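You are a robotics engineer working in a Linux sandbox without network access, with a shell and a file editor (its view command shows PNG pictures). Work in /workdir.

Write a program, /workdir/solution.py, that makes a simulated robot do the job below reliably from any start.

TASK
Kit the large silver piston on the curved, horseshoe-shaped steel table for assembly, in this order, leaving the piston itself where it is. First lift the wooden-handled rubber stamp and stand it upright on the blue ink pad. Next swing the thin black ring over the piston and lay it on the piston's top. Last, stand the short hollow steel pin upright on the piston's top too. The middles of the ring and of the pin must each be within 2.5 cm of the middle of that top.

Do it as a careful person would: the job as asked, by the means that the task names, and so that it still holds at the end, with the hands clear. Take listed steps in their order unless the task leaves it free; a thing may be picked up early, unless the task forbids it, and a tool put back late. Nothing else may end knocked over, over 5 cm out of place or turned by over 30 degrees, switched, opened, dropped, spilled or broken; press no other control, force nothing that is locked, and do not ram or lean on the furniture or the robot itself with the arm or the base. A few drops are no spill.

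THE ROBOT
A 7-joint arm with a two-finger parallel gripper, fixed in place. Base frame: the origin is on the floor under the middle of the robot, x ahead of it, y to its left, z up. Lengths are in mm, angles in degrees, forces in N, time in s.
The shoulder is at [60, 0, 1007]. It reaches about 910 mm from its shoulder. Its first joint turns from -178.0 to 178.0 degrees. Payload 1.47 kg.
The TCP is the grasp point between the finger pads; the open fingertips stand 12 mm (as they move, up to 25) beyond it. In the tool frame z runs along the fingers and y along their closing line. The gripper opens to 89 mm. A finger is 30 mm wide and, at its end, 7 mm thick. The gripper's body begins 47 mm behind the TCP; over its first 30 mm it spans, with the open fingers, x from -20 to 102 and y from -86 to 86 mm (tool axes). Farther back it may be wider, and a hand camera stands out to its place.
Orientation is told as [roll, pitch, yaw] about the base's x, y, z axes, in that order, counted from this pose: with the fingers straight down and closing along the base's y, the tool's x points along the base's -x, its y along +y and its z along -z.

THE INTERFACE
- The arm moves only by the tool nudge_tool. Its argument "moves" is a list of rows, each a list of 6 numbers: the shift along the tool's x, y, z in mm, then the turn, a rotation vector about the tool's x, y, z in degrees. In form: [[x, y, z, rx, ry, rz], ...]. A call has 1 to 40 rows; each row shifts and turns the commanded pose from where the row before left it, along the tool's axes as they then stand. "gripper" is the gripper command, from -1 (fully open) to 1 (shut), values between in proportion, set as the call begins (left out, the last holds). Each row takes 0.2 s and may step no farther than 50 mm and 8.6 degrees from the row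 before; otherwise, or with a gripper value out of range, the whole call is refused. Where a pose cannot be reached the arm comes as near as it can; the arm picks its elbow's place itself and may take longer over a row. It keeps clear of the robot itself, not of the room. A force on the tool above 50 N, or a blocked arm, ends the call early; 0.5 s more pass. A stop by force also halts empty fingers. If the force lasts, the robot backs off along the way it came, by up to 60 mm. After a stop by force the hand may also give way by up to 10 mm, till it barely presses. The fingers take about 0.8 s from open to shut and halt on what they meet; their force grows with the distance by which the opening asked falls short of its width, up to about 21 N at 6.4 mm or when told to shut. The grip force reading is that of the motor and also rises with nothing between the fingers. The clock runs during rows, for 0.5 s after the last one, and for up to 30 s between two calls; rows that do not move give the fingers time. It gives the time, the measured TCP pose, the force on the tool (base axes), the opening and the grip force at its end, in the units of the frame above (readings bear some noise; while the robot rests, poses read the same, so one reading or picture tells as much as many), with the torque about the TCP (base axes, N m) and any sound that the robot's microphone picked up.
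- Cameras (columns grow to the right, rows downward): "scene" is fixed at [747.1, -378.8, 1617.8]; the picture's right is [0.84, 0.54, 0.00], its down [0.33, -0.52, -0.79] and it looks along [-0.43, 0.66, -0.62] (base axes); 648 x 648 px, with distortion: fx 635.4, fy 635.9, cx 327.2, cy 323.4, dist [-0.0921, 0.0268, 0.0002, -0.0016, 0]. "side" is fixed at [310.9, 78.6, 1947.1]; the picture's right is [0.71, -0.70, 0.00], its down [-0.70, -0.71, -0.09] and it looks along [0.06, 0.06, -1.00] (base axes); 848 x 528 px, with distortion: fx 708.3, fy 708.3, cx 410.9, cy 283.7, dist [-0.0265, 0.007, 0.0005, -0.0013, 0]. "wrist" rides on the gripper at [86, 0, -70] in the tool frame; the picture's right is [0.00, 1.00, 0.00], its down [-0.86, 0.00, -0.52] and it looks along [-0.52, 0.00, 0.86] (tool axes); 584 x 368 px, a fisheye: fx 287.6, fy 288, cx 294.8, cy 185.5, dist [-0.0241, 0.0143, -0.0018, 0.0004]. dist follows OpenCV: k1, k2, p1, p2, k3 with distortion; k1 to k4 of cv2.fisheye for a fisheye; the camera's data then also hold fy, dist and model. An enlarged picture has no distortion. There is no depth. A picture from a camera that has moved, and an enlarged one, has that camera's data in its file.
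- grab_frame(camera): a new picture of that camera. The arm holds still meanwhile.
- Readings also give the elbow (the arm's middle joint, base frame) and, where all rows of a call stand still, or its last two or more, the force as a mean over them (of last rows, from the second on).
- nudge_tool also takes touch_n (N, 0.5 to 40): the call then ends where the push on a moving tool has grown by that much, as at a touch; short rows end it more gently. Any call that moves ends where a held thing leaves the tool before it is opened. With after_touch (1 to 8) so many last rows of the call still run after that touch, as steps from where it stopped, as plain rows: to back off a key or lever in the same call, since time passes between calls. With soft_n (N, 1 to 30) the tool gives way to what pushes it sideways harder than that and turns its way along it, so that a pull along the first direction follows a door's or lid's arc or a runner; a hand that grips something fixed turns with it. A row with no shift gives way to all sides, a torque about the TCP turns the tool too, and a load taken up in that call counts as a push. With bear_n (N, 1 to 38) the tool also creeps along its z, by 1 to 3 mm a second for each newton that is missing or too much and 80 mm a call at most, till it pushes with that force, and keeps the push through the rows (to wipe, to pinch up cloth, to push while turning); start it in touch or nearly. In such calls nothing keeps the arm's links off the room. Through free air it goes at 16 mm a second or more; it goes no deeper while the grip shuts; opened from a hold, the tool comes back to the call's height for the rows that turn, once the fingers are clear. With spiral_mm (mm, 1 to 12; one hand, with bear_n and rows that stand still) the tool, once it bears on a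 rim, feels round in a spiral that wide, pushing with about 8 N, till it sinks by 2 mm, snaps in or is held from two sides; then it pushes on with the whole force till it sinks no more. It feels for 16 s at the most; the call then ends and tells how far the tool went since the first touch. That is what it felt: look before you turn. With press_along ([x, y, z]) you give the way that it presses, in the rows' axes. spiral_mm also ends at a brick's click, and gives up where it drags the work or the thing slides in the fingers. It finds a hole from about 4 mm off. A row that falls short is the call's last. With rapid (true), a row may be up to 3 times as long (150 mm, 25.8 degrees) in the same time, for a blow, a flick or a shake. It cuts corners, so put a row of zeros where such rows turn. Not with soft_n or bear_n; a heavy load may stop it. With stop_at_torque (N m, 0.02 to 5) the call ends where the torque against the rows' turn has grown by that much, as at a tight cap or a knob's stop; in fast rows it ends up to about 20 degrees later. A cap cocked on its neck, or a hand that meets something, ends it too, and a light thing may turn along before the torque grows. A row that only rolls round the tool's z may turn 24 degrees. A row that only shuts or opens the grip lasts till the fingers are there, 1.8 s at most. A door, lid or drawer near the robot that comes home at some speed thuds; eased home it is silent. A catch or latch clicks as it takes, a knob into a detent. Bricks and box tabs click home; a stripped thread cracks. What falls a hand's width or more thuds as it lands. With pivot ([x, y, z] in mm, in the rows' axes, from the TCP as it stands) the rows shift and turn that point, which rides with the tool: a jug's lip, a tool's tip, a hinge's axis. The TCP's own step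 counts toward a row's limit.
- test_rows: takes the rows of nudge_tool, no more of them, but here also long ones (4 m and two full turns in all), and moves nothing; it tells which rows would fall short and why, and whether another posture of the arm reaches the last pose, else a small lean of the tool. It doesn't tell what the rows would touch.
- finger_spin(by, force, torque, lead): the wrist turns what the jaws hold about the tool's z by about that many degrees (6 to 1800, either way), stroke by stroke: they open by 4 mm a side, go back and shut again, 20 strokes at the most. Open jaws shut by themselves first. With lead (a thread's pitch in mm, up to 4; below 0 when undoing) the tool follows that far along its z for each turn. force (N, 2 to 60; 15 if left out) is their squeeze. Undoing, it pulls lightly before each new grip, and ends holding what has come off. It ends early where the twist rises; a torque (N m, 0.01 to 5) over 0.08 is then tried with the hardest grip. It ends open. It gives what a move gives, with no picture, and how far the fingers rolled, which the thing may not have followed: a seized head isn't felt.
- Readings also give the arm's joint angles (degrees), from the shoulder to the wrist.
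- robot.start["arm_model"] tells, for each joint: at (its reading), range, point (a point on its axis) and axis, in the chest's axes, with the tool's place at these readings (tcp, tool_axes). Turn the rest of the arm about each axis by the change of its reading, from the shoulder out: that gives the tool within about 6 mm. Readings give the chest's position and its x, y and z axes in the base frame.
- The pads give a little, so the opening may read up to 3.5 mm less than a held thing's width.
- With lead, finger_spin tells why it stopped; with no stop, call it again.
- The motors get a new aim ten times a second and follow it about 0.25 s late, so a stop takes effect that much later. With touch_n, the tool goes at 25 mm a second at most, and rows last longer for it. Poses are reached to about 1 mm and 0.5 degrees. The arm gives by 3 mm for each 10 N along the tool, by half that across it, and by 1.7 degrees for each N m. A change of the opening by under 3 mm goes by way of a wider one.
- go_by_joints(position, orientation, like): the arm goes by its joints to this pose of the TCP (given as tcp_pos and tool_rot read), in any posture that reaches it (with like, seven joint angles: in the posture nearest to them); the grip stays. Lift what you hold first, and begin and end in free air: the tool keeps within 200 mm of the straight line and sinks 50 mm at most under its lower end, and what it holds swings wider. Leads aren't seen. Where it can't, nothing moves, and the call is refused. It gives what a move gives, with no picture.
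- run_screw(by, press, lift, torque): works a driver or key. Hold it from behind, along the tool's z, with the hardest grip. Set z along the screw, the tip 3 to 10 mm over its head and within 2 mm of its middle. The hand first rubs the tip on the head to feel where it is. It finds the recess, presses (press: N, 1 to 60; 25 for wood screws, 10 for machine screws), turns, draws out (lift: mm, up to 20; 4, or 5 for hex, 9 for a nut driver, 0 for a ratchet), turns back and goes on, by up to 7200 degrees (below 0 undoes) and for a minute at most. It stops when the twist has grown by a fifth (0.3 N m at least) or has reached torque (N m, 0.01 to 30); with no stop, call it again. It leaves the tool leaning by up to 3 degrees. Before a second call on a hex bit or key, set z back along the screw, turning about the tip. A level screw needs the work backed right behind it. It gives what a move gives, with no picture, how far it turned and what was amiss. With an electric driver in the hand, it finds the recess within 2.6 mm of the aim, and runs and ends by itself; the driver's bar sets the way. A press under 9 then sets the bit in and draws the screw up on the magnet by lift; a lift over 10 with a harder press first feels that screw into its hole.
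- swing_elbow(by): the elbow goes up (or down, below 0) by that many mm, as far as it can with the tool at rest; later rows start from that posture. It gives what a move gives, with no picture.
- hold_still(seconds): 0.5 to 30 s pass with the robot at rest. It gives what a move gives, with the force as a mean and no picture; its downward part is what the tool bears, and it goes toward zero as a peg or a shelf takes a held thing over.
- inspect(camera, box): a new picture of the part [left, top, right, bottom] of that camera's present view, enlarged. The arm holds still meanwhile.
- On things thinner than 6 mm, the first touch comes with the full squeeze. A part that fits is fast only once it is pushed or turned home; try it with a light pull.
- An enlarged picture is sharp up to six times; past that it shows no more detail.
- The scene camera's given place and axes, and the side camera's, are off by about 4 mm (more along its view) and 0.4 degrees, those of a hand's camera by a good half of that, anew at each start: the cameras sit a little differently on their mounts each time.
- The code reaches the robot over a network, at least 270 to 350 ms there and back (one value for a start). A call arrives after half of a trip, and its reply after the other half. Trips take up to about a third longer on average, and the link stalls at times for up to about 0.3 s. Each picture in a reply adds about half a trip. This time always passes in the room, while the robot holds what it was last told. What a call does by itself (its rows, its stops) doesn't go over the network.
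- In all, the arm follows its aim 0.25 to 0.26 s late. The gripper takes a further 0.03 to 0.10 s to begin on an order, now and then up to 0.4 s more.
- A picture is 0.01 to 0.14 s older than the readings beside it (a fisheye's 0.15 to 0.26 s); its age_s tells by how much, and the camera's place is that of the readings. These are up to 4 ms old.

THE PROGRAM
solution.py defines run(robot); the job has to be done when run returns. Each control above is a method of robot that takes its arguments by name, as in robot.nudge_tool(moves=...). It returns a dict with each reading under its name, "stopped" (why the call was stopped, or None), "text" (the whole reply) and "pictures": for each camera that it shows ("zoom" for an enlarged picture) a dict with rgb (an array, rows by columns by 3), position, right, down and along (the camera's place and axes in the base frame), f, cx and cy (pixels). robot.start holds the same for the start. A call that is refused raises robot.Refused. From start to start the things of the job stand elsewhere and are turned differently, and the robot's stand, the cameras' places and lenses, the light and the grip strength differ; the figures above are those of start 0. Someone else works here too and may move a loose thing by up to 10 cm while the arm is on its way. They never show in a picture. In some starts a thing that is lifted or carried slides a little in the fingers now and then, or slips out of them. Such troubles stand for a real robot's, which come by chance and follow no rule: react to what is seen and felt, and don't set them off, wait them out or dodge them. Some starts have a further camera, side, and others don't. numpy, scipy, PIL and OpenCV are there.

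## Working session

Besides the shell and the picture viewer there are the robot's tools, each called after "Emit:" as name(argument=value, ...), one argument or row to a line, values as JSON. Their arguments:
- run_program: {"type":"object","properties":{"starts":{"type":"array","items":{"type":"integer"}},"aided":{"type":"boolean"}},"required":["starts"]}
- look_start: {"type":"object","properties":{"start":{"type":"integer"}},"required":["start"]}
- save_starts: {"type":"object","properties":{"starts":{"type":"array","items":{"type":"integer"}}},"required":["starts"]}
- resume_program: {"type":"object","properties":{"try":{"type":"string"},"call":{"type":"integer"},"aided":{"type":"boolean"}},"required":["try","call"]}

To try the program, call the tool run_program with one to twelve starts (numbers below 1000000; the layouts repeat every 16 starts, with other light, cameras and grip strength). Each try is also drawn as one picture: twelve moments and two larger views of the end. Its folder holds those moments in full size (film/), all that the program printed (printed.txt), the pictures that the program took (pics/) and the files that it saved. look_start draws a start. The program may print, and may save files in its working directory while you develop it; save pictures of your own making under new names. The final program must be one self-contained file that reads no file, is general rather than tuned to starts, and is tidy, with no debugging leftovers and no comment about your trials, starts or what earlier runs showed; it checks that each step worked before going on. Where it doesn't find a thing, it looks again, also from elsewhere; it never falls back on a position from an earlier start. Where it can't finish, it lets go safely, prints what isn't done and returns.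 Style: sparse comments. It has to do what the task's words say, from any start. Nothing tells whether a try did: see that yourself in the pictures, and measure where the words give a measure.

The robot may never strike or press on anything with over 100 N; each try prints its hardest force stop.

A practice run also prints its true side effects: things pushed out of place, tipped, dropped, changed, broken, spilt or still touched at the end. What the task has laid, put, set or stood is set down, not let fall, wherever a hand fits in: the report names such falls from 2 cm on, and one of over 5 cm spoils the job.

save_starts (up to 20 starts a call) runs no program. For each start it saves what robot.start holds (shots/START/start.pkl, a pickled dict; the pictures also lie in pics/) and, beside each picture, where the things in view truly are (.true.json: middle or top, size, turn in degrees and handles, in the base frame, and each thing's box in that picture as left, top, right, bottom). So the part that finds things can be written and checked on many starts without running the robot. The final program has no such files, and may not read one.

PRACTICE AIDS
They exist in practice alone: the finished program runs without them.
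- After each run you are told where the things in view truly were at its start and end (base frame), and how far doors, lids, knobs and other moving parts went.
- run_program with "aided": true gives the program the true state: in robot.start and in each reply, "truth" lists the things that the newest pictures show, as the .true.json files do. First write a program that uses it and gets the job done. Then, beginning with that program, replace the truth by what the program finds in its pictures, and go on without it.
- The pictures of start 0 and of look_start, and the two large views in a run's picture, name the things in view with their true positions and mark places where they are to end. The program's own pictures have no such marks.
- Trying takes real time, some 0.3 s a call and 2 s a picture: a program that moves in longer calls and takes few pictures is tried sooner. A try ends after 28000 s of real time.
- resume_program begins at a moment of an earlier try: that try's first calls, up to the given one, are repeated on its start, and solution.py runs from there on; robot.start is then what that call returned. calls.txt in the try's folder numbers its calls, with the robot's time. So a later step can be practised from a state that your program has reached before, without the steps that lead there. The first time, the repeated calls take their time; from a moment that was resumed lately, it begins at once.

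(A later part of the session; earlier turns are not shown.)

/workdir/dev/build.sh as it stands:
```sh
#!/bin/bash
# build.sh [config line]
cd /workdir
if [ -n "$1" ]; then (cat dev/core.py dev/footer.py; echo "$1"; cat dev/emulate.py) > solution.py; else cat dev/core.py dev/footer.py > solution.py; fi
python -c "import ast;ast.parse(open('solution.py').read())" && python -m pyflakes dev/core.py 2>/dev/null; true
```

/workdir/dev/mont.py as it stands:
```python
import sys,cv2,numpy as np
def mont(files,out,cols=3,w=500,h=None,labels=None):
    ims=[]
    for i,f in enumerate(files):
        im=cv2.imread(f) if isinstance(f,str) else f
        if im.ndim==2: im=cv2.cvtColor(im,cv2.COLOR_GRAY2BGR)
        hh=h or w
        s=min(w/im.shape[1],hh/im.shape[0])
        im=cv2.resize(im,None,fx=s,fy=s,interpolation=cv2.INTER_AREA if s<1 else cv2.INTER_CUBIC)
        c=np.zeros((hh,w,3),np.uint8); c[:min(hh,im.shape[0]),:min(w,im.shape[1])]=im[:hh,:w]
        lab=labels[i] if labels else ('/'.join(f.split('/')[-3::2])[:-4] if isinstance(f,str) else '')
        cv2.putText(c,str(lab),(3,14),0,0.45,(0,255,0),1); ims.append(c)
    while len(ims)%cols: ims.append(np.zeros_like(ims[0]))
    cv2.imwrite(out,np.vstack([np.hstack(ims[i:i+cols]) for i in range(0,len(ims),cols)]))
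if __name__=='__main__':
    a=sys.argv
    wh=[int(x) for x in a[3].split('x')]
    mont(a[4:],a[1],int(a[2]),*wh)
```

Emit:
run_program(
  starts=[100,101,102,103,104,105,106,107,108,109],
)

```text
start 100: the program ran to its end; ended at 174 s after 85 calls; force stops 0; side effects: none; picture: runs/027_start100/film.png
truly, at the start (base frame, mm): rubber stamp middle [665.0, 105.0, 1103.0], turned 0.0 degrees; ink pad middle [178.0, 308.0, 951.0], turned -136.0 degrees; piston ring middle [506.0, 84.0, 947.0], turned 48.0 degrees; large piston middle [665.0, 105.0, 1007.0], turned 25.0 degrees; piston pin middle [357.0, 242.0, 975.0], turned 6.0 degrees; small piston middle [500.0, -310.0, 932.0], turned -10.0 degrees
truly, at the end (base frame, mm): rubber stamp middle [177.0, 308.0, 993.0], turned -161.0 degrees; ink pad middle [178.0, 308.0, 951.0], turned -136.0 degrees; piston ring middle [664.0, 106.0, 1071.0], turned 40.0 degrees; large piston middle [665.0, 105.0, 1007.0], turned 25.0 degrees; piston pin middle [662.0, 106.0, 1097.0], turned -24.0 degrees

start 101: the program ran to its end; ended at 172 s after 86 calls; force stops 0; side effects: none; picture: runs/027_start101/film.png
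truly, at the start (base frame, mm): rubber stamp middle [665.0, 105.0, 1103.0], turned 0.0 degrees; ink pad middle [176.0, 357.0, 951.0], turned 158.0 degrees; piston ring middle [416.0, 172.0, 947.0], turned -76.0 degrees; large piston middle [665.0, 105.0, 1007.0], turned 25.0 degrees; piston pin middle [153.0, 254.0, 975.0], turned 40.0 degrees; gauge plunger middle [40.0, -340.0, 1122.0], slid to -0.0 (shut 0.0, open 28.0)
truly, at the end (base frame, mm): rubber stamp middle [176.0, 356.0, 993.0], turned -18.0 degrees; ink pad middle [176.0, 357.0, 951.0], turned 158.0 degrees; piston ring middle [664.0, 107.0, 1071.0], turned -59.0 degrees; large piston middle [665.0, 105.0, 1007.0], turned 25.0 degrees; piston pin middle [666.0, 107.0, 1097.0], turned 122.0 degrees
truly, parts that move: gauge plunger slides from 0 (shut) to 28 (open) mm: -0 at the start, -0 to -0 on the way, -0 at the end

start 102: the program ran to its end; ended at 180 s after 85 calls; force stops 0; side effects: none; picture: runs/027_start102/film.png
truly, at the start (base frame, mm): rubber stamp middle [615.0, 105.0, 1103.0], turned 0.0 degrees; ink pad middle [155.0, 302.0, 951.0], turned 51.0 degrees; piston ring middle [383.0, 142.0, 947.0], turned -10.0 degrees; large piston middle [615.0, 105.0, 1007.0], turned 25.0 degrees; piston pin middle [240.0, 339.0, 975.0], turned -109.0 degrees
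truly, at the end (base frame, mm): rubber stamp middle [156.0, 301.0, 993.0], turned -158.0 degrees; ink pad middle [155.0, 302.0, 951.0], turned 51.0 degrees; piston ring middle [618.0, 105.0, 1071.0], turned -26.0 degrees; large piston middle [615.0, 105.0, 1007.0], turned 25.0 degrees; piston pin middle [615.0, 103.0, 1097.0], turned -159.0 degrees

start 103: the program ran to its end; ended at 168 s after 83 calls; force stops 0; side effects: none; picture: runs/027_start103/film.png
truly, at the start (base frame, mm): rubber stamp middle [615.0, 105.0, 1103.0], turned 0.0 degrees; ink pad middle [100.0, 351.0, 951.0], turned -6.0 degrees; piston ring middle [426.0, 178.0, 947.0], turned -114.0 degrees; large piston middle [615.0, 105.0, 1007.0], turned 25.0 degrees; piston pin middle [320.0, 294.0, 975.0], turned -109.0 degrees
truly, at the end (base frame, mm): rubber stamp middle [100.0, 357.0, 993.0], turned -7.0 degrees; ink pad middle [100.0, 351.0, 951.0], turned -6.0 degrees; piston ring middle [614.0, 103.0, 1071.0], turned -121.0 degrees; large piston middle [615.0, 105.0, 1007.0], turned 25.0 degrees; piston pin middle [612.0, 104.0, 1097.0], turned -139.0 degrees

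start 104: the program ran to its end; ended at 164 s after 85 calls; force stops 0; side effects: none; picture: runs/027_start104/film.png
truly, at the start (base frame, mm): rubber stamp middle [665.0, 105.0, 1103.0], turned 0.0 degrees; ink pad middle [243.0, 305.0, 951.0], turned 127.0 degrees; piston ring middle [399.0, 232.0, 947.0], turned 132.0 degrees; large piston middle [665.0, 105.0, 1007.0], turned 25.0 degrees; piston pin middle [509.0, 54.0, 975.0], turned -11.0 degrees
truly, at the end (base frame, mm): rubber stamp middle [246.0, 309.0, 993.0], turned -50.0 degrees; ink pad middle [243.0, 305.0, 951.0], turned 127.0 degrees; piston ring middle [669.0, 103.0, 1071.0], turned 72.0 degrees; large piston middle [665.0, 105.0, 1007.0], turned 25.0 degrees; piston pin middle [660.0, 106.0, 1097.0], turned -21.0 degrees

start 105: the program ran to its end; ended at 164 s after 85 calls; force stops 0; side effects: none; picture: runs/027_start105/film.png
truly, at the start (base frame, mm): rubber stamp middle [665.0, 105.0, 1103.0], turned 0.0 degrees; ink pad middle [275.0, 174.0, 951.0], turned -177.0 degrees; piston ring middle [467.0, 154.0, 947.0], turned 166.0 degrees; large piston middle [665.0, 105.0, 1007.0], turned 25.0 degrees; piston pin middle [473.0, 56.0, 975.0], turned 179.0 degrees; gauge plunger middle [40.0, -340.0, 1122.0], slid to -0.0 (shut 0.0, open 28.0); small piston middle [500.0, -310.0, 932.0], turned -10.0 degrees; parts scale middle [300.0, -380.0, 909.0], turned 0.0 degrees; height gauge middle [40.0, -300.0, 1025.0], turned 0.0 degrees
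truly, at the end (base frame, mm): rubber stamp middle [274.0, 173.0, 993.0], turned 168.0 degrees; ink pad middle [275.0, 174.0, 951.0], turned -177.0 degrees; piston ring middle [666.0, 102.0, 1071.0], turned 174.0 degrees; large piston middle [665.0, 105.0, 1007.0], turned 25.0 degrees; piston pin middle [663.0, 103.0, 1097.0], turned -179.0 degrees
truly, parts that move: gauge plunger slides from 0 (shut) to 28 (open) mm: -0 at the start, -0 to -0 on the way, -0 at the end

start 106: the program ran to its end; ended at 170 s after 89 calls; force stops 0; side effects: none; picture: runs/027_start106/film.png
truly, at the start (base frame, mm): rubber stamp middle [665.0, 105.0, 1103.0], turned 0.0 degrees; ink pad middle [187.0, 332.0, 951.0], turned 99.0 degrees; piston ring middle [471.0, 111.0, 947.0], turned 49.0 degrees; large piston middle [665.0, 105.0, 1007.0], turned 25.0 degrees; piston pin middle [190.0, 201.0, 975.0], turned 135.0 degrees
truly, at the end (base frame, mm): rubber stamp middle [192.0, 334.0, 993.0], turned 101.0 degrees; ink pad middle [187.0, 332.0, 951.0], turned 99.0 degrees; piston ring middle [665.0, 108.0, 1071.0], turned 75.0 degrees; large piston middle [665.0, 105.0, 1007.0], turned 25.0 degrees; piston pin middle [667.0, 109.0, 1097.0], turned 180.0 degrees

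start 107: the program ran to its end; ended at 176 s after 86 calls; force stops 0; side effects: none; picture: runs/027_start107/film.png
truly, at the start (base frame, mm): rubber stamp middle [615.0, 105.0, 1103.0], turned 0.0 degrees; ink pad middle [421.0, 152.0, 951.0], turned -46.0 degrees; piston ring middle [274.0, 170.0, 947.0], turned 89.0 degrees; large piston middle [615.0, 105.0, 1007.0], turned 25.0 degrees; piston pin middle [188.0, 176.0, 975.0], turned 152.0 degrees
truly, at the end (base frame, mm): rubber stamp middle [422.0, 151.0, 993.0], turned -48.0 degrees; ink pad middle [421.0, 152.0, 951.0], turned -46.0 degrees; piston ring middle [618.0, 108.0, 1071.0], turned -5.0 degrees; large piston middle [615.0, 105.0, 1007.0], turned 25.0 degrees; piston pin middle [613.0, 108.0, 1097.0], turned -24.0 degrees

start 108: the program ran to its end; ended at 185 s after 87 calls; force stops 0; side effects: none; picture: runs/027_start108/film.png
truly, at the start (base frame, mm): rubber stamp middle [665.0, 105.0, 1103.0], turned 0.0 degrees; ink pad middle [260.0, 240.0, 951.0], turned -160.0 degrees; piston ring middle [473.0, 142.0, 947.0], turned 24.0 degrees; large piston middle [665.0, 105.0, 1007.0], turned 25.0 degrees; piston pin middle [295.0, 142.0, 975.0], turned 119.0 degrees
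truly, at the end (base frame, mm): rubber stamp middle [260.0, 240.0, 993.0], turned -180.0 degrees; ink pad middle [260.0, 240.0, 951.0], turned -160.0 degrees; piston ring middle [668.0, 104.0, 1071.0], turned 48.0 degrees; large piston middle [665.0, 105.0, 1007.0], turned 25.0 degrees; piston pin middle [663.0, 100.0, 1097.0], turned -131.0 degrees

start 109: the program ran to its end; ended at 171 s after 84 calls; force stops 0; side effects: none; picture: runs/027_start109/film.png
truly, at the start (base frame, mm): rubber stamp middle [665.0, 105.0, 1103.0], turned 0.0 degrees; ink pad middle [167.0, 271.0, 951.0], turned 110.0 degrees; piston ring middle [289.0, 235.0, 947.0], turned 16.0 degrees; large piston middle [665.0, 105.0, 1007.0], turned 25.0 degrees; piston pin middle [406.0, 129.0, 975.0], turned -110.0 degrees
truly, at the end (base frame, mm): rubber stamp middle [165.0, 270.0, 993.0], turned -72.0 degrees; ink pad middle [167.0, 271.0, 951.0], turned 110.0 degrees; piston ring middle [663.0, 105.0, 1071.0], turned -30.0 degrees; large piston middle [665.0, 105.0, 1007.0], turned 25.0 degrees; piston pin middle [664.0, 106.0, 1097.0], turned -121.0 degrees
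```

View /workdir/runs/027_start104/film.png

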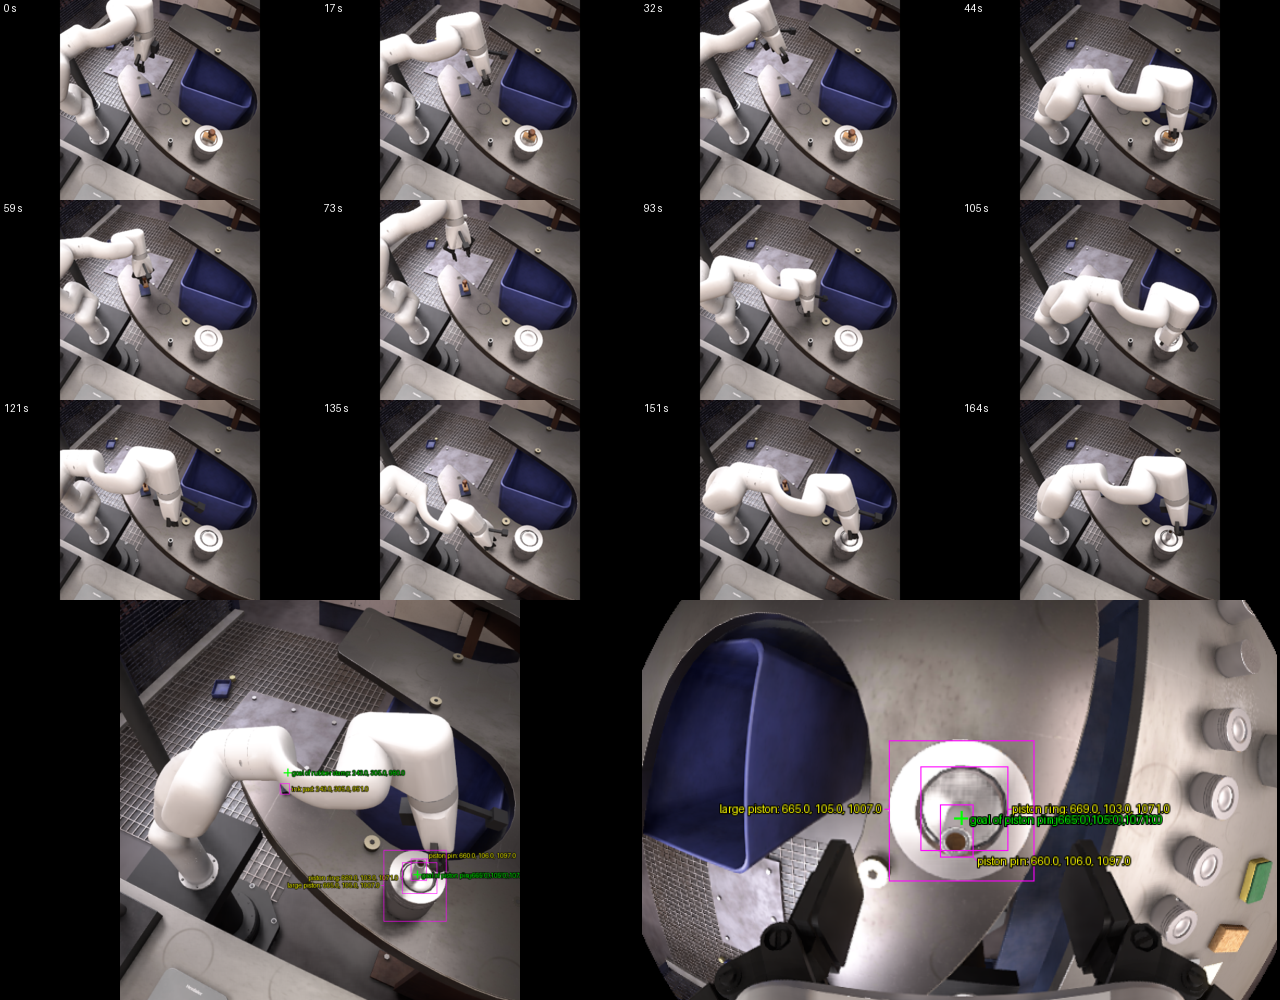

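```bash
cd /workdir; ls runs/027_start104/film; for d in runs/027_*; do echo $d $(wc -c < $d/printed.txt) $(grep -c . $d/calls.txt); done; sed -n 1,12p runs/027_start106/calls.txt | cut -c1-160
```

```text
00_0s.png
01_17s.png
02_32s.png
03_44s.png
04_59s.png
05_73s.png
06_93s.png
07_105s.png
08_121s.png
09_135s.png
10_151s.png
11_164s.png
runs/027_start100 0 85
runs/027_start101 0 86
runs/027_start102 0 85
runs/027_start103 0 83
runs/027_start104 0 85
runs/027_start105 0 85
runs/027_start106 0 89
runs/027_start107 0 86
runs/027_start108 0 87
runs/027_start109 0 84
1 11.0 s go_by_joints
2 11.4 s grab_frame
3 12.1 s inspect
4 16.1 s go_by_joints
5 16.5 s grab_frame
6 17.0 s inspect
7 21.8 s go_by_joints
8 22.1 s grab_frame
9 22.7 s inspect
10 31.3 s go_by_joints
11 31.7 s grab_frame
12 32.2 s inspect
```

Emit:
run_program(
  starts=[110,111,112,113,114,115,1204,2317,3422,4535,5640,6753],
)

```text
start 110: the program ran to its end; ended at 178 s after 86 calls; force stops 0; side effects: none; picture: runs/028_start110/film.png
truly, at the start (base frame, mm): rubber stamp middle [105.0, -615.0, 1103.0], turned -90.0 degrees; ink pad middle [248.0, -229.0, 951.0], turned -22.0 degrees; piston ring middle [124.0, -361.0, 947.0], turned -38.0 degrees; large piston middle [105.0, -615.0, 1007.0], turned -65.0 degrees; piston pin middle [263.0, -122.0, 975.0], turned 78.0 degrees; small piston middle [-310.0, -450.0, 932.0], turned -100.0 degrees; small piston middle [-315.0, -565.0, 932.0], turned -93.0 degrees
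truly, at the end (base frame, mm): rubber stamp middle [247.0, -232.0, 993.0], turned 165.0 degrees; ink pad middle [248.0, -229.0, 951.0], turned -22.0 degrees; piston ring middle [104.0, -611.0, 1071.0], turned -61.0 degrees; large piston middle [105.0, -615.0, 1007.0], turned -65.0 degrees; piston pin middle [102.0, -613.0, 1097.0], turned 132.0 degrees

start 111: the program ran to its end; ended at 228 s after 120 calls; force stops 0; side effects: none; picture: runs/028_start111/film.png
truly, at the start (base frame, mm): rubber stamp middle [615.0, 105.0, 1103.0], turned 0.0 degrees; ink pad middle [234.0, 221.0, 951.0], turned -67.0 degrees; piston ring middle [421.0, 177.0, 947.0], turned 78.0 degrees; large piston middle [615.0, 105.0, 1007.0], turned 25.0 degrees; piston pin middle [144.0, 287.0, 975.0], turned 122.0 degrees; small piston middle [450.0, -310.0, 932.0], turned -10.0 degrees; gauge plunger middle [-10.0, -340.0, 1122.0], slid to -0.0 (shut 0.0, open 28.0)
truly, at the end (base frame, mm): rubber stamp middle [235.0, 219.0, 993.0], turned -89.0 degrees; ink pad middle [234.0, 221.0, 951.0], turned -67.0 degrees; piston ring middle [616.0, 102.0, 1071.0], turned 64.0 degrees; large piston middle [615.0, 105.0, 1007.0], turned 25.0 degrees; piston pin middle [615.0, 100.0, 1097.0], turned 110.0 degrees
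truly, parts that move: gauge plunger slides from 0 (shut) to 28 (open) mm: -0 at the start, -0 to -0 on the way, -0 at the end

start 112: the program ran to its end; ended at 355 s after 178 calls; force stops 0; side effects: none; picture: runs/028_start112/film.png
truly, at the start (base frame, mm): rubber stamp middle [615.0, 105.0, 1103.0], turned 0.0 degrees; ink pad middle [266.0, 219.0, 951.0], turned 29.0 degrees; piston ring middle [447.0, 122.0, 947.0], turned -75.0 degrees; large piston middle [615.0, 105.0, 1007.0], turned 25.0 degrees; piston pin middle [121.0, 239.0, 975.0], turned -107.0 degrees
truly, at the end (base frame, mm): rubber stamp middle [262.0, 218.0, 993.0], turned 36.0 degrees; ink pad middle [266.0, 219.0, 951.0], turned 29.0 degrees; piston ring middle [617.0, 103.0, 1071.0], turned -161.0 degrees; large piston middle [615.0, 105.0, 1007.0], turned 25.0 degrees; piston pin middle [617.0, 102.0, 1097.0], turned 158.0 degrees

start 113: the program ran to its end; ended at 175 s after 86 calls; force stops 0; side effects: none; picture: runs/028_start113/film.png
truly, at the start (base frame, mm): rubber stamp middle [615.0, 105.0, 1103.0], turned 0.0 degrees; ink pad middle [94.0, 329.0, 951.0], turned 62.0 degrees; piston ring middle [393.0, 108.0, 947.0], turned 43.0 degrees; large piston middle [615.0, 105.0, 1007.0], turned 25.0 degrees; piston pin middle [207.0, 218.0, 975.0], turned -175.0 degrees; small piston middle [450.0, -310.0, 932.0], turned -10.0 degrees; small piston middle [565.0, -315.0, 932.0], turned -3.0 degrees
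truly, at the end (base frame, mm): rubber stamp middle [93.0, 329.0, 993.0], turned -147.0 degrees; ink pad middle [94.0, 329.0, 951.0], turned 62.0 degrees; piston ring middle [616.0, 104.0, 1071.0], turned 38.0 degrees; large piston middle [615.0, 105.0, 1007.0], turned 25.0 degrees; piston pin middle [613.0, 103.0, 1097.0], turned -89.0 degrees

start 114: the program ran to its end; ended at 418 s after 226 calls; force stops 0; side effects: piston ring was dropped, not set down; piston ring was let fall 5 cm into its place; picture: runs/028_start114/film.png
truly, at the start (base frame, mm): rubber stamp middle [665.0, 105.0, 1103.0], turned 0.0 degrees; ink pad middle [330.0, 249.0, 951.0], turned 126.0 degrees; piston ring middle [460.0, 142.0, 947.0], turned -141.0 degrees; large piston middle [665.0, 105.0, 1007.0], turned 25.0 degrees; piston pin middle [175.0, 310.0, 975.0], turned -85.0 degrees
truly, at the end (base frame, mm): rubber stamp middle [332.0, 250.0, 993.0], turned -47.0 degrees; ink pad middle [330.0, 249.0, 951.0], turned 126.0 degrees; piston ring middle [528.0, 170.0, 956.0], turned -152.0 degrees; large piston middle [665.0, 105.0, 1007.0], turned 25.0 degrees; piston pin middle [175.0, 310.0, 975.0], turned -85.0 degrees
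Not done: the ring on the piston, the pin on the piston (the ring could not be put on the piston).

start 115: the program ran to its end; ended at 165 s after 84 calls; force stops 0; side effects: none; picture: runs/028_start115/film.png
truly, at the start (base frame, mm): rubber stamp middle [665.0, 105.0, 1103.0], turned 0.0 degrees; ink pad middle [229.0, 262.0, 951.0], turned -46.0 degrees; piston ring middle [442.0, 178.0, 947.0], turned 130.0 degrees; large piston middle [665.0, 105.0, 1007.0], turned 25.0 degrees; piston pin middle [376.0, 290.0, 975.0], turned 31.0 degrees
truly, at the end (base frame, mm): rubber stamp middle [230.0, 262.0, 993.0], turned -43.0 degrees; ink pad middle [229.0, 262.0, 951.0], turned -46.0 degrees; piston ring middle [667.0, 106.0, 1071.0], turned 150.0 degrees; large piston middle [665.0, 105.0, 1007.0], turned 25.0 degrees; piston pin middle [668.0, 104.0, 1097.0], turned -2.0 degrees

start 1204: the program ran to its end; ended at 166 s after 84 calls; force stops 0; side effects: none; picture: runs/028_start1204/film.png
truly, at the start (base frame, mm): rubber stamp middle [665.0, 105.0, 1103.0], turned 0.0 degrees; ink pad middle [178.0, 308.0, 951.0], turned -136.0 degrees; piston ring middle [506.0, 84.0, 947.0], turned 48.0 degrees; large piston middle [665.0, 105.0, 1007.0], turned 25.0 degrees; piston pin middle [357.0, 242.0, 975.0], turned 6.0 degrees
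truly, at the end (base frame, mm): rubber stamp middle [179.0, 308.0, 993.0], turned 69.0 degrees; ink pad middle [178.0, 308.0, 951.0], turned -136.0 degrees; piston ring middle [669.0, 104.0, 1071.0], turned 51.0 degrees; large piston middle [665.0, 105.0, 1007.0], turned 25.0 degrees; piston pin middle [668.0, 109.0, 1097.0], turned -22.0 degrees

start 2317: the program ran to its end; ended at 170 s after 84 calls; force stops 0; side effects: none; picture: runs/028_start2317/film.png
truly, at the start (base frame, mm): rubber stamp middle [665.0, 105.0, 1103.0], turned 0.0 degrees; ink pad middle [167.0, 271.0, 951.0], turned 110.0 degrees; piston ring middle [289.0, 235.0, 947.0], turned 16.0 degrees; large piston middle [665.0, 105.0, 1007.0], turned 25.0 degrees; piston pin middle [406.0, 129.0, 975.0], turned -110.0 degrees
truly, at the end (base frame, mm): rubber stamp middle [167.0, 270.0, 993.0], turned -82.0 degrees; ink pad middle [167.0, 271.0, 951.0], turned 110.0 degrees; piston ring middle [665.0, 107.0, 1071.0], turned -36.0 degrees; large piston middle [665.0, 105.0, 1007.0], turned 25.0 degrees; piston pin middle [663.0, 104.0, 1097.0], turned -120.0 degrees

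start 3422: the program ran to its end; ended at 172 s after 86 calls; force stops 0; side effects: none; picture: runs/028_start3422/film.png
truly, at the start (base frame, mm): rubber stamp middle [105.0, -615.0, 1103.0], turned -90.0 degrees; ink pad middle [248.0, -229.0, 951.0], turned -22.0 degrees; piston ring middle [124.0, -361.0, 947.0], turned -38.0 degrees; large piston middle [105.0, -615.0, 1007.0], turned -65.0 degrees; piston pin middle [263.0, -122.0, 975.0], turned 78.0 degrees
truly, at the end (base frame, mm): rubber stamp middle [247.0, -228.0, 993.0], turned 165.0 degrees; ink pad middle [248.0, -229.0, 951.0], turned -22.0 degrees; piston ring middle [105.0, -616.0, 1071.0], turned -64.0 degrees; large piston middle [105.0, -615.0, 1007.0], turned -65.0 degrees; piston pin middle [107.0, -614.0, 1097.0], turned 132.0 degrees

start 4535: the program ran to its end; ended at 162 s after 83 calls; force stops 0; side effects: none; picture: runs/028_start4535/film.png
truly, at the start (base frame, mm): rubber stamp middle [615.0, 105.0, 1103.0], turned 0.0 degrees; ink pad middle [100.0, 351.0, 951.0], turned -6.0 degrees; piston ring middle [426.0, 178.0, 947.0], turned -114.0 degrees; large piston middle [615.0, 105.0, 1007.0], turned 25.0 degrees; piston pin middle [320.0, 294.0, 975.0], turned -109.0 degrees
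truly, at the end (base frame, mm): rubber stamp middle [101.0, 351.0, 993.0], turned -8.0 degrees; ink pad middle [100.0, 351.0, 951.0], turned -6.0 degrees; piston ring middle [620.0, 105.0, 1071.0], turned -121.0 degrees; large piston middle [615.0, 105.0, 1007.0], turned 25.0 degrees; piston pin middle [615.0, 102.0, 1097.0], turned -145.0 degrees

start 5640: the program ran to its end; ended at 168 s after 85 calls; force stops 0; side effects: none; picture: runs/028_start5640/film.png
truly, at the start (base frame, mm): rubber stamp middle [665.0, 105.0, 1103.0], turned 0.0 degrees; ink pad middle [243.0, 305.0, 951.0], turned 127.0 degrees; piston ring middle [399.0, 232.0, 947.0], turned 132.0 degrees; large piston middle [665.0, 105.0, 1007.0], turned 25.0 degrees; piston pin middle [509.0, 54.0, 975.0], turned -11.0 degrees
truly, at the end (base frame, mm): rubber stamp middle [244.0, 305.0, 993.0], turned -51.0 degrees; ink pad middle [243.0, 305.0, 951.0], turned 127.0 degrees; piston ring middle [668.0, 104.0, 1071.0], turned 73.0 degrees; large piston middle [665.0, 105.0, 1007.0], turned 25.0 degrees; piston pin middle [663.0, 104.0, 1097.0], turned -18.0 degrees

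start 6753: the program ran to its end; ended at 178 s after 87 calls; force stops 0; side effects: none; picture: runs/028_start6753/film.png
truly, at the start (base frame, mm): rubber stamp middle [615.0, 105.0, 1103.0], turned 0.0 degrees; ink pad middle [94.0, 329.0, 951.0], turned 62.0 degrees; piston ring middle [393.0, 108.0, 947.0], turned 43.0 degrees; large piston middle [615.0, 105.0, 1007.0], turned 25.0 degrees; piston pin middle [207.0, 218.0, 975.0], turned -175.0 degrees
truly, at the end (base frame, mm): rubber stamp middle [96.0, 326.0, 993.0], turned -145.0 degrees; ink pad middle [94.0, 329.0, 951.0], turned 62.0 degrees; piston ring middle [616.0, 105.0, 1071.0], turned 43.0 degrees; large piston middle [615.0, 105.0, 1007.0], turned 25.0 degrees; piston pin middle [620.0, 105.0, 1097.0], turned -1.0 degrees
```

View /workdir/runs/028_start114/film.png

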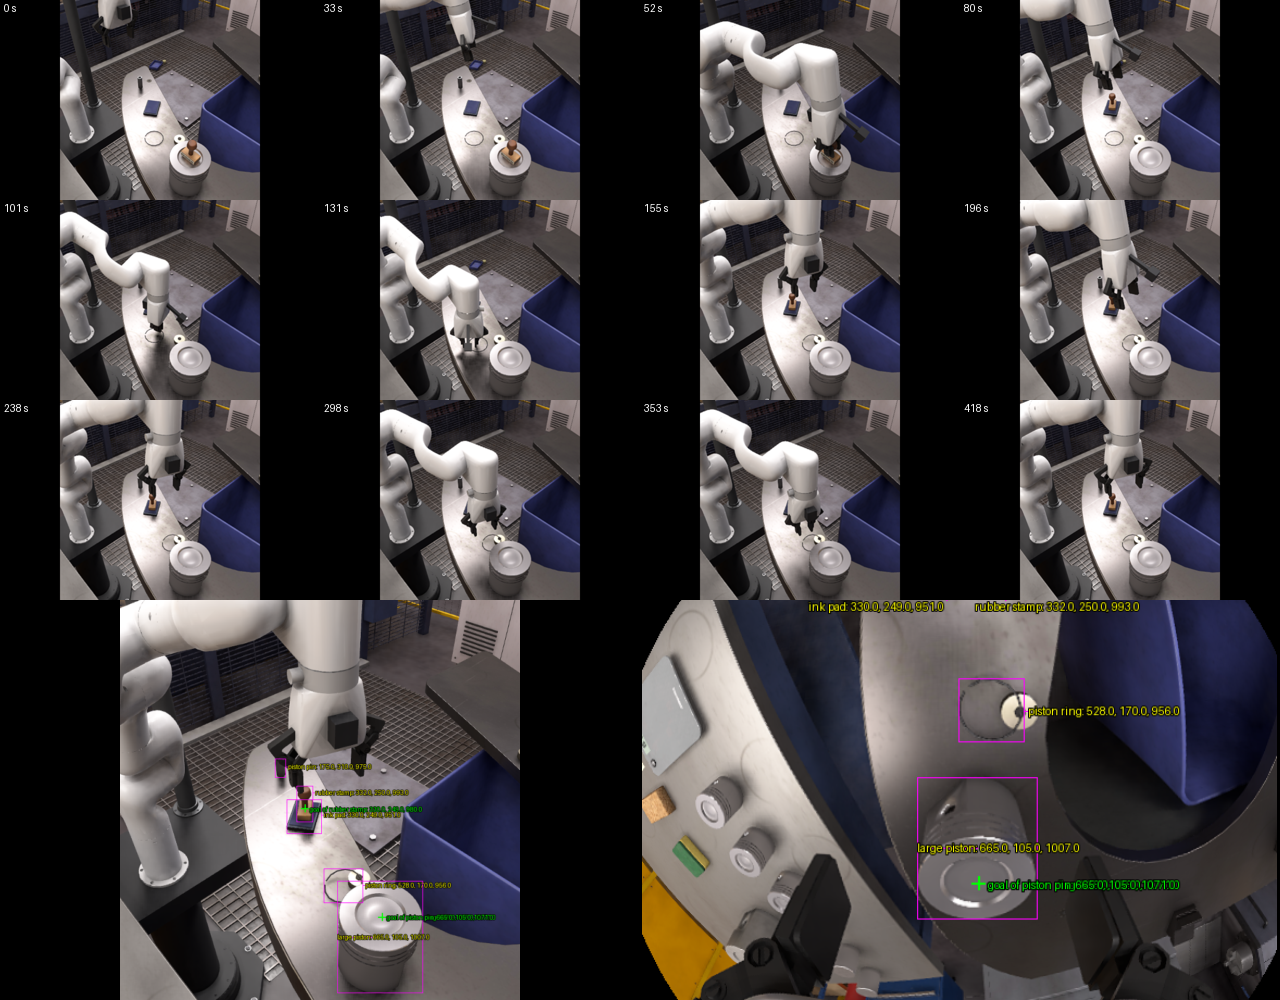

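```bash
cd /workdir; md5sum solution.py dev/core.py; sed -n 36,110p runs/028_start114/calls.txt | cut -c1-110 | paste - - - | expand -t 40; ls runs/028_start114/pics/*.png | xargs -n1 basename | tr '\n' ' '
```

```text
75096a570ca95532a307b774624da4d8  solution.py
75096a570ca95532a307b774624da4d8  dev/core.py
36 80.1 s grab_frame                    37 80.7 s inspect                       38 84.0 s go_by_joints
39 86.0 s nudge_tool                    40 88.5 s nudge_tool                    41 88.9 s grab_frame
42 90.1 s nudge_tool                    43 94.0 s nudge_tool                    44 96.8 s nudge_tool
45 98.8 s nudge_tool                    46 100.5 s nudge_tool                   47 102.7 s nudge_tool
48 105.0 s nudge_tool                   49 107.8 s nudge_tool                   50 109.5 s go_by_joints
51 109.8 s grab_frame                   52 111.5 s go_by_joints                 53 111.8 s grab_frame
54 113.8 s go_by_joints                 55 114.2 s grab_frame                   56 114.7 s inspect
57 117.7 s go_by_joints                 58 119.5 s nudge_tool                   59 122.1 s nudge_tool
60 122.4 s grab_frame                   61 123.7 s nudge_tool                   62 127.5 s nudge_tool
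63 130.5 s nudge_tool                   64 132.5 s nudge_tool                   65 134.2 s nudge_tool
66 136.3 s nudge_tool                   67 138.5 s nudge_tool                   68 141.0 s nudge_tool
69 143.1 s go_by_joints                 70 143.5 s grab_frame                   71 145.9 s go_by_joints
72 146.3 s grab_frame                   73 148.4 s go_by_joints                 74 148.7 s grab_frame
75 149.2 s inspect                      76 154.5 s go_by_joints                 77 156.3 s nudge_tool
78 158.8 s nudge_tool                   79 159.2 s grab_frame                   80 161.4 s nudge_tool
81 163.8 s nudge_tool                   82 167.7 s go_by_joints                 83 168.0 s grab_frame
84 169.4 s go_by_joints                 85 169.8 s grab_frame                   86 172.8 s go_by_joints
87 173.2 s grab_frame                   88 173.7 s inspect                      89 176.3 s go_by_joints
90 176.6 s grab_frame                   91 177.2 s inspect                      92 182.4 s go_by_joints
93 184.4 s nudge_tool                   94 186.9 s nudge_tool                   95 187.2 s grab_frame
96 189.5 s nudge_tool                   97 192.0 s nudge_tool                   98 195.8 s go_by_joints
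99 196.1 s grab_frame                   100 197.7 s go_by_joints                101 198.0 s grab_frame
102 200.9 s go_by_joints                103 201.3 s grab_frame                  104 201.8 s inspect
105 204.4 s go_by_joints                106 204.7 s grab_frame                  107 205.3 s inspect
108 210.5 s go_by_joints                109 212.5 s nudge_tool                  110 215.0 s nudge_tool
000_scene.png 000_side.png 000_wrist.png 003_wrist.png 004_zoom.png 006_wrist.png 008_zoom.png 011_wrist.png 012_zoom.png 015_wrist.png 016_zoom.png 018_wrist.png 019_zoom.png 024_wrist.png 033_wrist.png 037_wrist.png 043_wrist.png 044_zoom.png 047_wrist.png 048_zoom.png 053_wrist.png 066_wrist.png 068_wrist.png 071_wrist.png 072_zoom.png 077_wrist.png 089_wrist.png 091_wrist.png 094_wrist.png 095_zoom.png 100_wrist.png 105_wrist.png 107_wrist.png 110_wrist.png 111_zoom.png 113_wrist.png 114_zoom.png 119_wrist.png 124_wrist.png 126_wrist.png 128_wrist.png 129_zoom.png 131_wrist.png 132_zoom.png 137_wrist.png 142_wrist.png 144_wrist.png 146_wrist.png 147_zoom.png 149_wrist.png 150_zoom.png 155_wrist.png 160_wrist.png 162_wrist.png 164_wrist.png 165_zoom.png 167_wrist.png 168_zoom.png 173_wrist.png 177_wrist.png 179_wrist.png 182_wrist.png 183_zoom.png 185_wrist.png 186_zoom.png 190_wrist.png 195_wrist.png 197_wrist.png 199_wrist.png 200_zoom.png 203_wrist.png 204_zoom.png 208_wrist.png 213_wrist.png 215_wrist.png 217_wrist.png 218_zoom.png 220_wrist.png 221_zoom.png 226_wrist.png 230_wrist.png 232_wrist.png 234_wrist.png 235_zoom.png 237_wrist.png 239_zoom.png 243_wrist.png 247_wrist.png 250_wrist.png 252_wrist.png 253_zoom.png 255_wrist.png 256_zoom.png 260_wrist.png 
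```

```bash
cd /workdir; cp solution.py dev/final_v1.py; dev/build.sh; python dev/mont.py /tmp/m.png 3 584x368 runs/028_start114/pics/{094_wrist,095_zoom,100_wrist,111_zoom,114_zoom,119_wrist}.png
```

```text
(no output)
```

View /tmp/m.png

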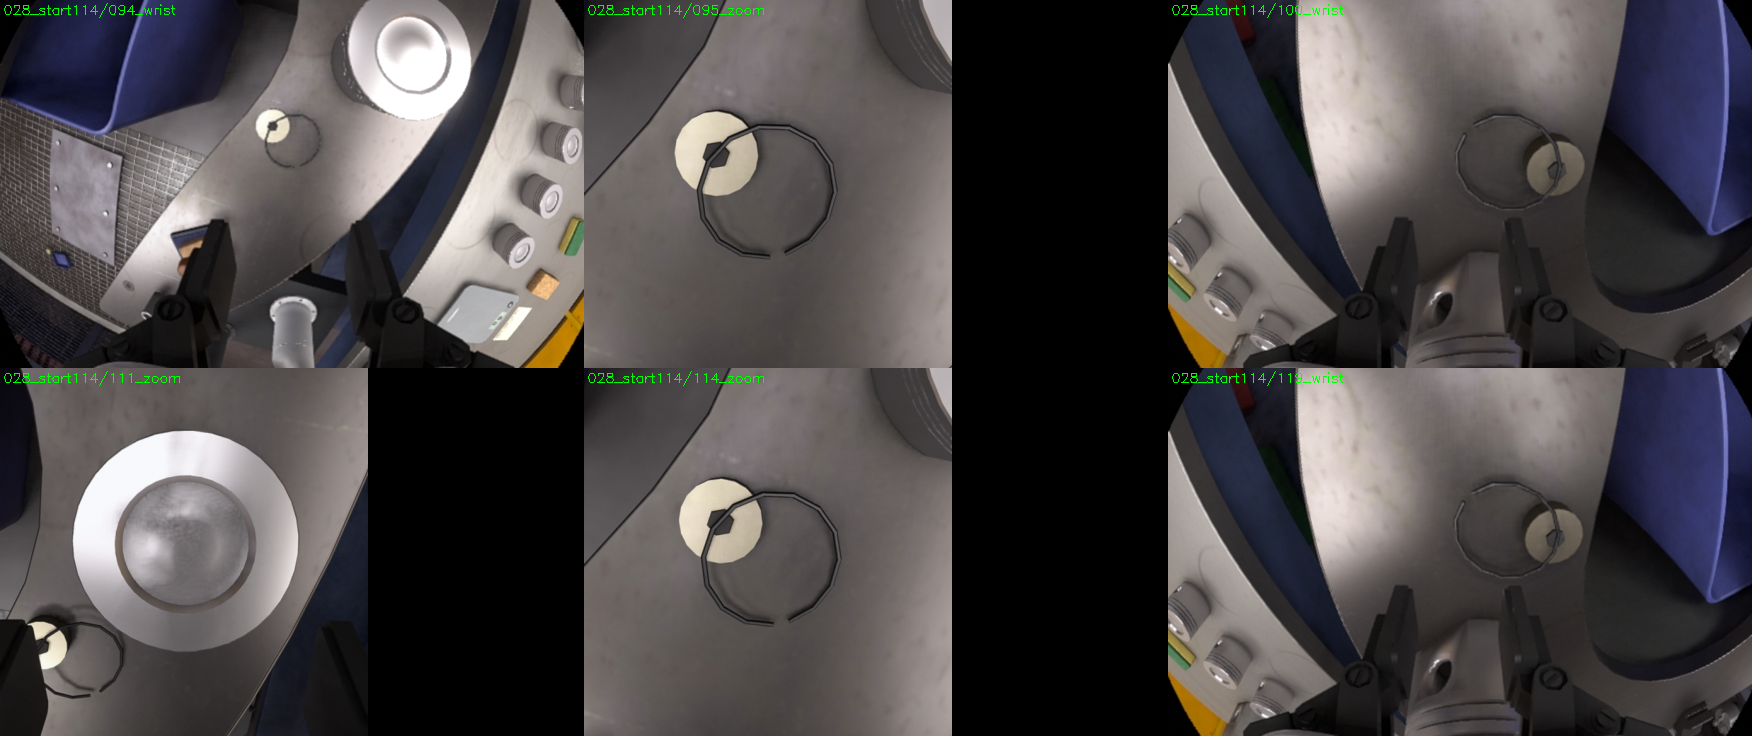

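Emit:
run_program(
  starts=[114,112],
  aided=true,
)

```text
start 114: the program ran to its end; ended at 162 s after 85 calls; force stops 0; side effects: none; picture: runs/029_start114/film.png
truly, at the start (base frame, mm): rubber stamp middle [665.0, 105.0, 1103.0], turned 0.0 degrees; ink pad middle [330.0, 249.0, 951.0], turned 126.0 degrees; piston ring middle [460.0, 142.0, 947.0], turned -141.0 degrees; large piston middle [665.0, 105.0, 1007.0], turned 25.0 degrees; piston pin middle [175.0, 310.0, 975.0], turned -85.0 degrees
truly, at the end (base frame, mm): rubber stamp middle [330.0, 247.0, 993.0], turned -47.0 degrees; ink pad middle [330.0, 249.0, 951.0], turned 126.0 degrees; piston ring middle [665.0, 106.0, 1071.0], turned -118.0 degrees; large piston middle [665.0, 105.0, 1007.0], turned 25.0 degrees; piston pin middle [663.0, 108.0, 1097.0], turned 156.0 degrees
cpu 22

start 112: the program ran to its end; ended at 129 s after 78 calls; force stops 0; side effects: piston ring was dropped, not set down; piston ring was let fall 10 cm into its place; picture: runs/029_start112/film.png
truly, at the start (base frame, mm): rubber stamp middle [615.0, 105.0, 1103.0], turned 0.0 degrees; ink pad middle [266.0, 219.0, 951.0], turned 29.0 degrees; piston ring middle [447.0, 122.0, 947.0], turned -75.0 degrees; large piston middle [615.0, 105.0, 1007.0], turned 25.0 degrees; piston pin middle [121.0, 239.0, 975.0], turned -107.0 degrees
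truly, at the end (base frame, mm): rubber stamp middle [266.0, 215.0, 993.0], turned 176.0 degrees; ink pad middle [266.0, 219.0, 951.0], turned 29.0 degrees; piston ring middle [506.0, 190.0, 956.0], turned 108.0 degrees; large piston middle [615.0, 105.0, 1007.0], turned 25.0 degrees; piston pin middle [121.0, 239.0, 975.0], turned -107.0 degrees
Not done: the ring on the piston, the pin on the piston (the ring could not be put on the piston).
cpu 28 put_on: 7: the held thing left the tool; ; pick:there is no room for the hand'); pick:there is no room for the hand'); pick:there is no room for the hand'); pick:there is no room for the hand'); pick:there is no room for the hand'); pick:there is no room for the hand'); pick:there is no room for the hand'); pick:there is no room for the hand'); pick:there is no room for the hand'); pick:there is no room for the hand'); pick:there is no room for the hand')
```

```bash
cd /workdir; python dev/log.py 029_start112 36 60 | cut -c1-190; grep -n "bolt" runs/029_start112/out.txt | cut -c1-250; sed -n 36,75p runs/028_start112/calls.txt | cut -c1-110 | paste - - - - | expand -t 32
```

```text
refine <ring up 450,120 z944 yaw0 s0.86>
confirm <ring up 449,123 z944 yaw0 s0.84>) = <ring up 450,120 z944 yaw0 s0.86>
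> pick(<ring up 450,120 z944 yaw0 s0.86>)
#38 fly [435,149,1230] [-0,0,-153] F0 w57.7/0 j[20,-6,1,79,0,107,-5]
fly_over H[435,150,969,27,0]w7sw0
#39 n4 g0 [435,149,1230] [-0,0,-153] F-0 w37.0/0 j[20,-6,1,79,0,107,-5]
#40 n8 [434,151,1056] [-0,-0,-152] F0 w37.0/0 j[20,-14,2,117,0,77,-6]
refine <ring up 450,122 z944 yaw0 s0.80>
#42 n1 [435,151,1056] [0,-0,-153] F0 w37.0/0 j[20,-14,2,117,0,77,-5]
#43 n15 T4 [435,150,983] [-0,0,-152] F0 w37.0/0 j[20,-13,2,128,1,65,-6]
#44 n15 T2 [436,150,969] [-0,0,-152] F1 w37.0/0 j[20,-12,2,130,1,62,-6] | row 10: the force on the tool changed by as much as was ask
#45 n4 g1 [436,150,970] [-0,0,-152] F2 w7.9/27 j[20,-12,2,130,1,62,-6]
TRUE piston ring [451,121,948] yaw -70 tilt 1 rel [14,-29,-22]
#46 n4 [435,150,984] [0,0,-152] F1 w7.9/28 j[20,-13,2,128,0,65,-5]
TRUE piston ring [450,121,962] yaw -70 tilt 2 rel [15,-29,-22]
> put_on(piston)
#47 n12 [502,145,1105] [0,-0,-159] F-0 w0.0/22 j[17,-2,1,96,0,86,-3] | heard: thud | row 7: the held thing left the tool; the commanded pose is
TRUE piston ring [513,186,966] yaw 104 tilt 170 rel [10,40,-139]
!! put_on(piston) Setback('stopped in row 7: the held thing left the tool; the commanded pose is now the measured one')
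#48 n4 g-0 [502,145,1107] [0,-0,-158] F0 w50.0/0 j[17,-2,1,96,0,86,-3]
TRUE piston ring [506,190,956] yaw 108 tilt 166 rel [3,44,-151]
> find(ring)
#49 n7 [501,146,1231] [0,-0,-158] F0 w50.0/0 j[17,8,1,62,0,110,-3]
#50 fly [458,95,1229] [-0,11,-166] F-0 w50.0/0 j[14,-16,-1,93,0,91,0]
#52 fly [412,206,1230] [-0,11,-149] F0 w50.0/0 j[30,-16,1,93,0,91,0]
refine <piston up 617,103 z944 yaw0 s0.80>
search [<ring up 505,185 z944 yaw0 s0.80>,<ring up 613,99 z1067 yaw0 s0.44>,<ring up 282,224 z957 yaw0 s0.32> ..13]
#54 fly [505,188,1229] [0,11,-157] F-1 w50.0/0 j[26,-2,-3,78,0,91,0]
refine <piston up 617,104 z944 yaw0 s0.92>
refine <ring up 508,189 z944 yaw0 s0.74>
confirm <ring up 506,187 z944 yaw0 s1.06>) = <ring up 508,189 z944 yaw0 s0.74>
> pick(<ring up 508,189 z944 yaw0 s0.74>)
!! pick(<ring up 508,189 z944 yaw0 s0.74>) Setback('there is no room for the hand')
#57 n4 g-0 [506,187,1230] [0,11,-157] F0 w80.0/0 j[26,-2,-3,78,0,91,0]
> find(ring)
refine <piston up 617,104 z944 yaw0 s0.92>
refine <ring up 508,189 z944 yaw0 s0.74>
confirm <ring up 508,189 z944 yaw0 s0.74>) = <ring up 508,189 z944 yaw0 s0.74>
> pick(<ring up 508,189 z944 yaw0 s0.74>)
!! pick(<ring up 508,189 z944 yaw0 s0.74>) Setback('there is no room for the hand')
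#60 n4 g-1 [506,187,1230] [0,11,-157] F0 w88.7/0 j[26,-2,-3,78,0,91,0]
> find(ring)
38:search([view, view, view ..4], bolt, [617.3, 103.2], 400) = [<bolt up 483.3,203.2 z944.8 yaw0 s1.09>, <bolt up 495.3,199.2 z944.8 yaw0 s0.33>, <bolt up 675.3,-308.8 z944.8 yaw0 s0.22> ..8] 0.6s
36 99.3 s grab_frame            37 100.5 s nudge_tool           38 103.7 s nudge_tool           39 105.7 s nudge_tool
40 107.2 s nudge_tool           41 110.3 s nudge_tool           42 110.6 s grab_frame           43 111.8 s nudge_tool
44 116.4 s nudge_tool           45 116.7 s grab_frame           46 119.2 s nudge_tool           47 121.0 s nudge_tool
48 123.4 s nudge_tool           49 126.5 s go_by_joints         50 126.8 s grab_frame           51 127.3 s inspect
52 129.8 s go_by_joints         53 130.1 s grab_frame           54 130.5 s inspect              55 134.1 s go_by_joints
56 135.9 s nudge_tool           57 138.3 s nudge_tool           58 138.6 s grab_frame           59 139.7 s nudge_tool
60 143.5 s nudge_tool           61 146.2 s nudge_tool           62 148.2 s nudge_tool           63 149.8 s nudge_tool
64 151.6 s nudge_tool           65 153.8 s nudge_tool           66 156.2 s nudge_tool           67 158.2 s go_by_joints
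68 158.5 s grab_frame           69 160.3 s go_by_joints         70 160.5 s grab_frame           71 162.4 s go_by_joints
72 162.7 s grab_frame           73 163.1 s inspect              74 165.8 s go_by_joints         75 167.6 s nudge_tool
```

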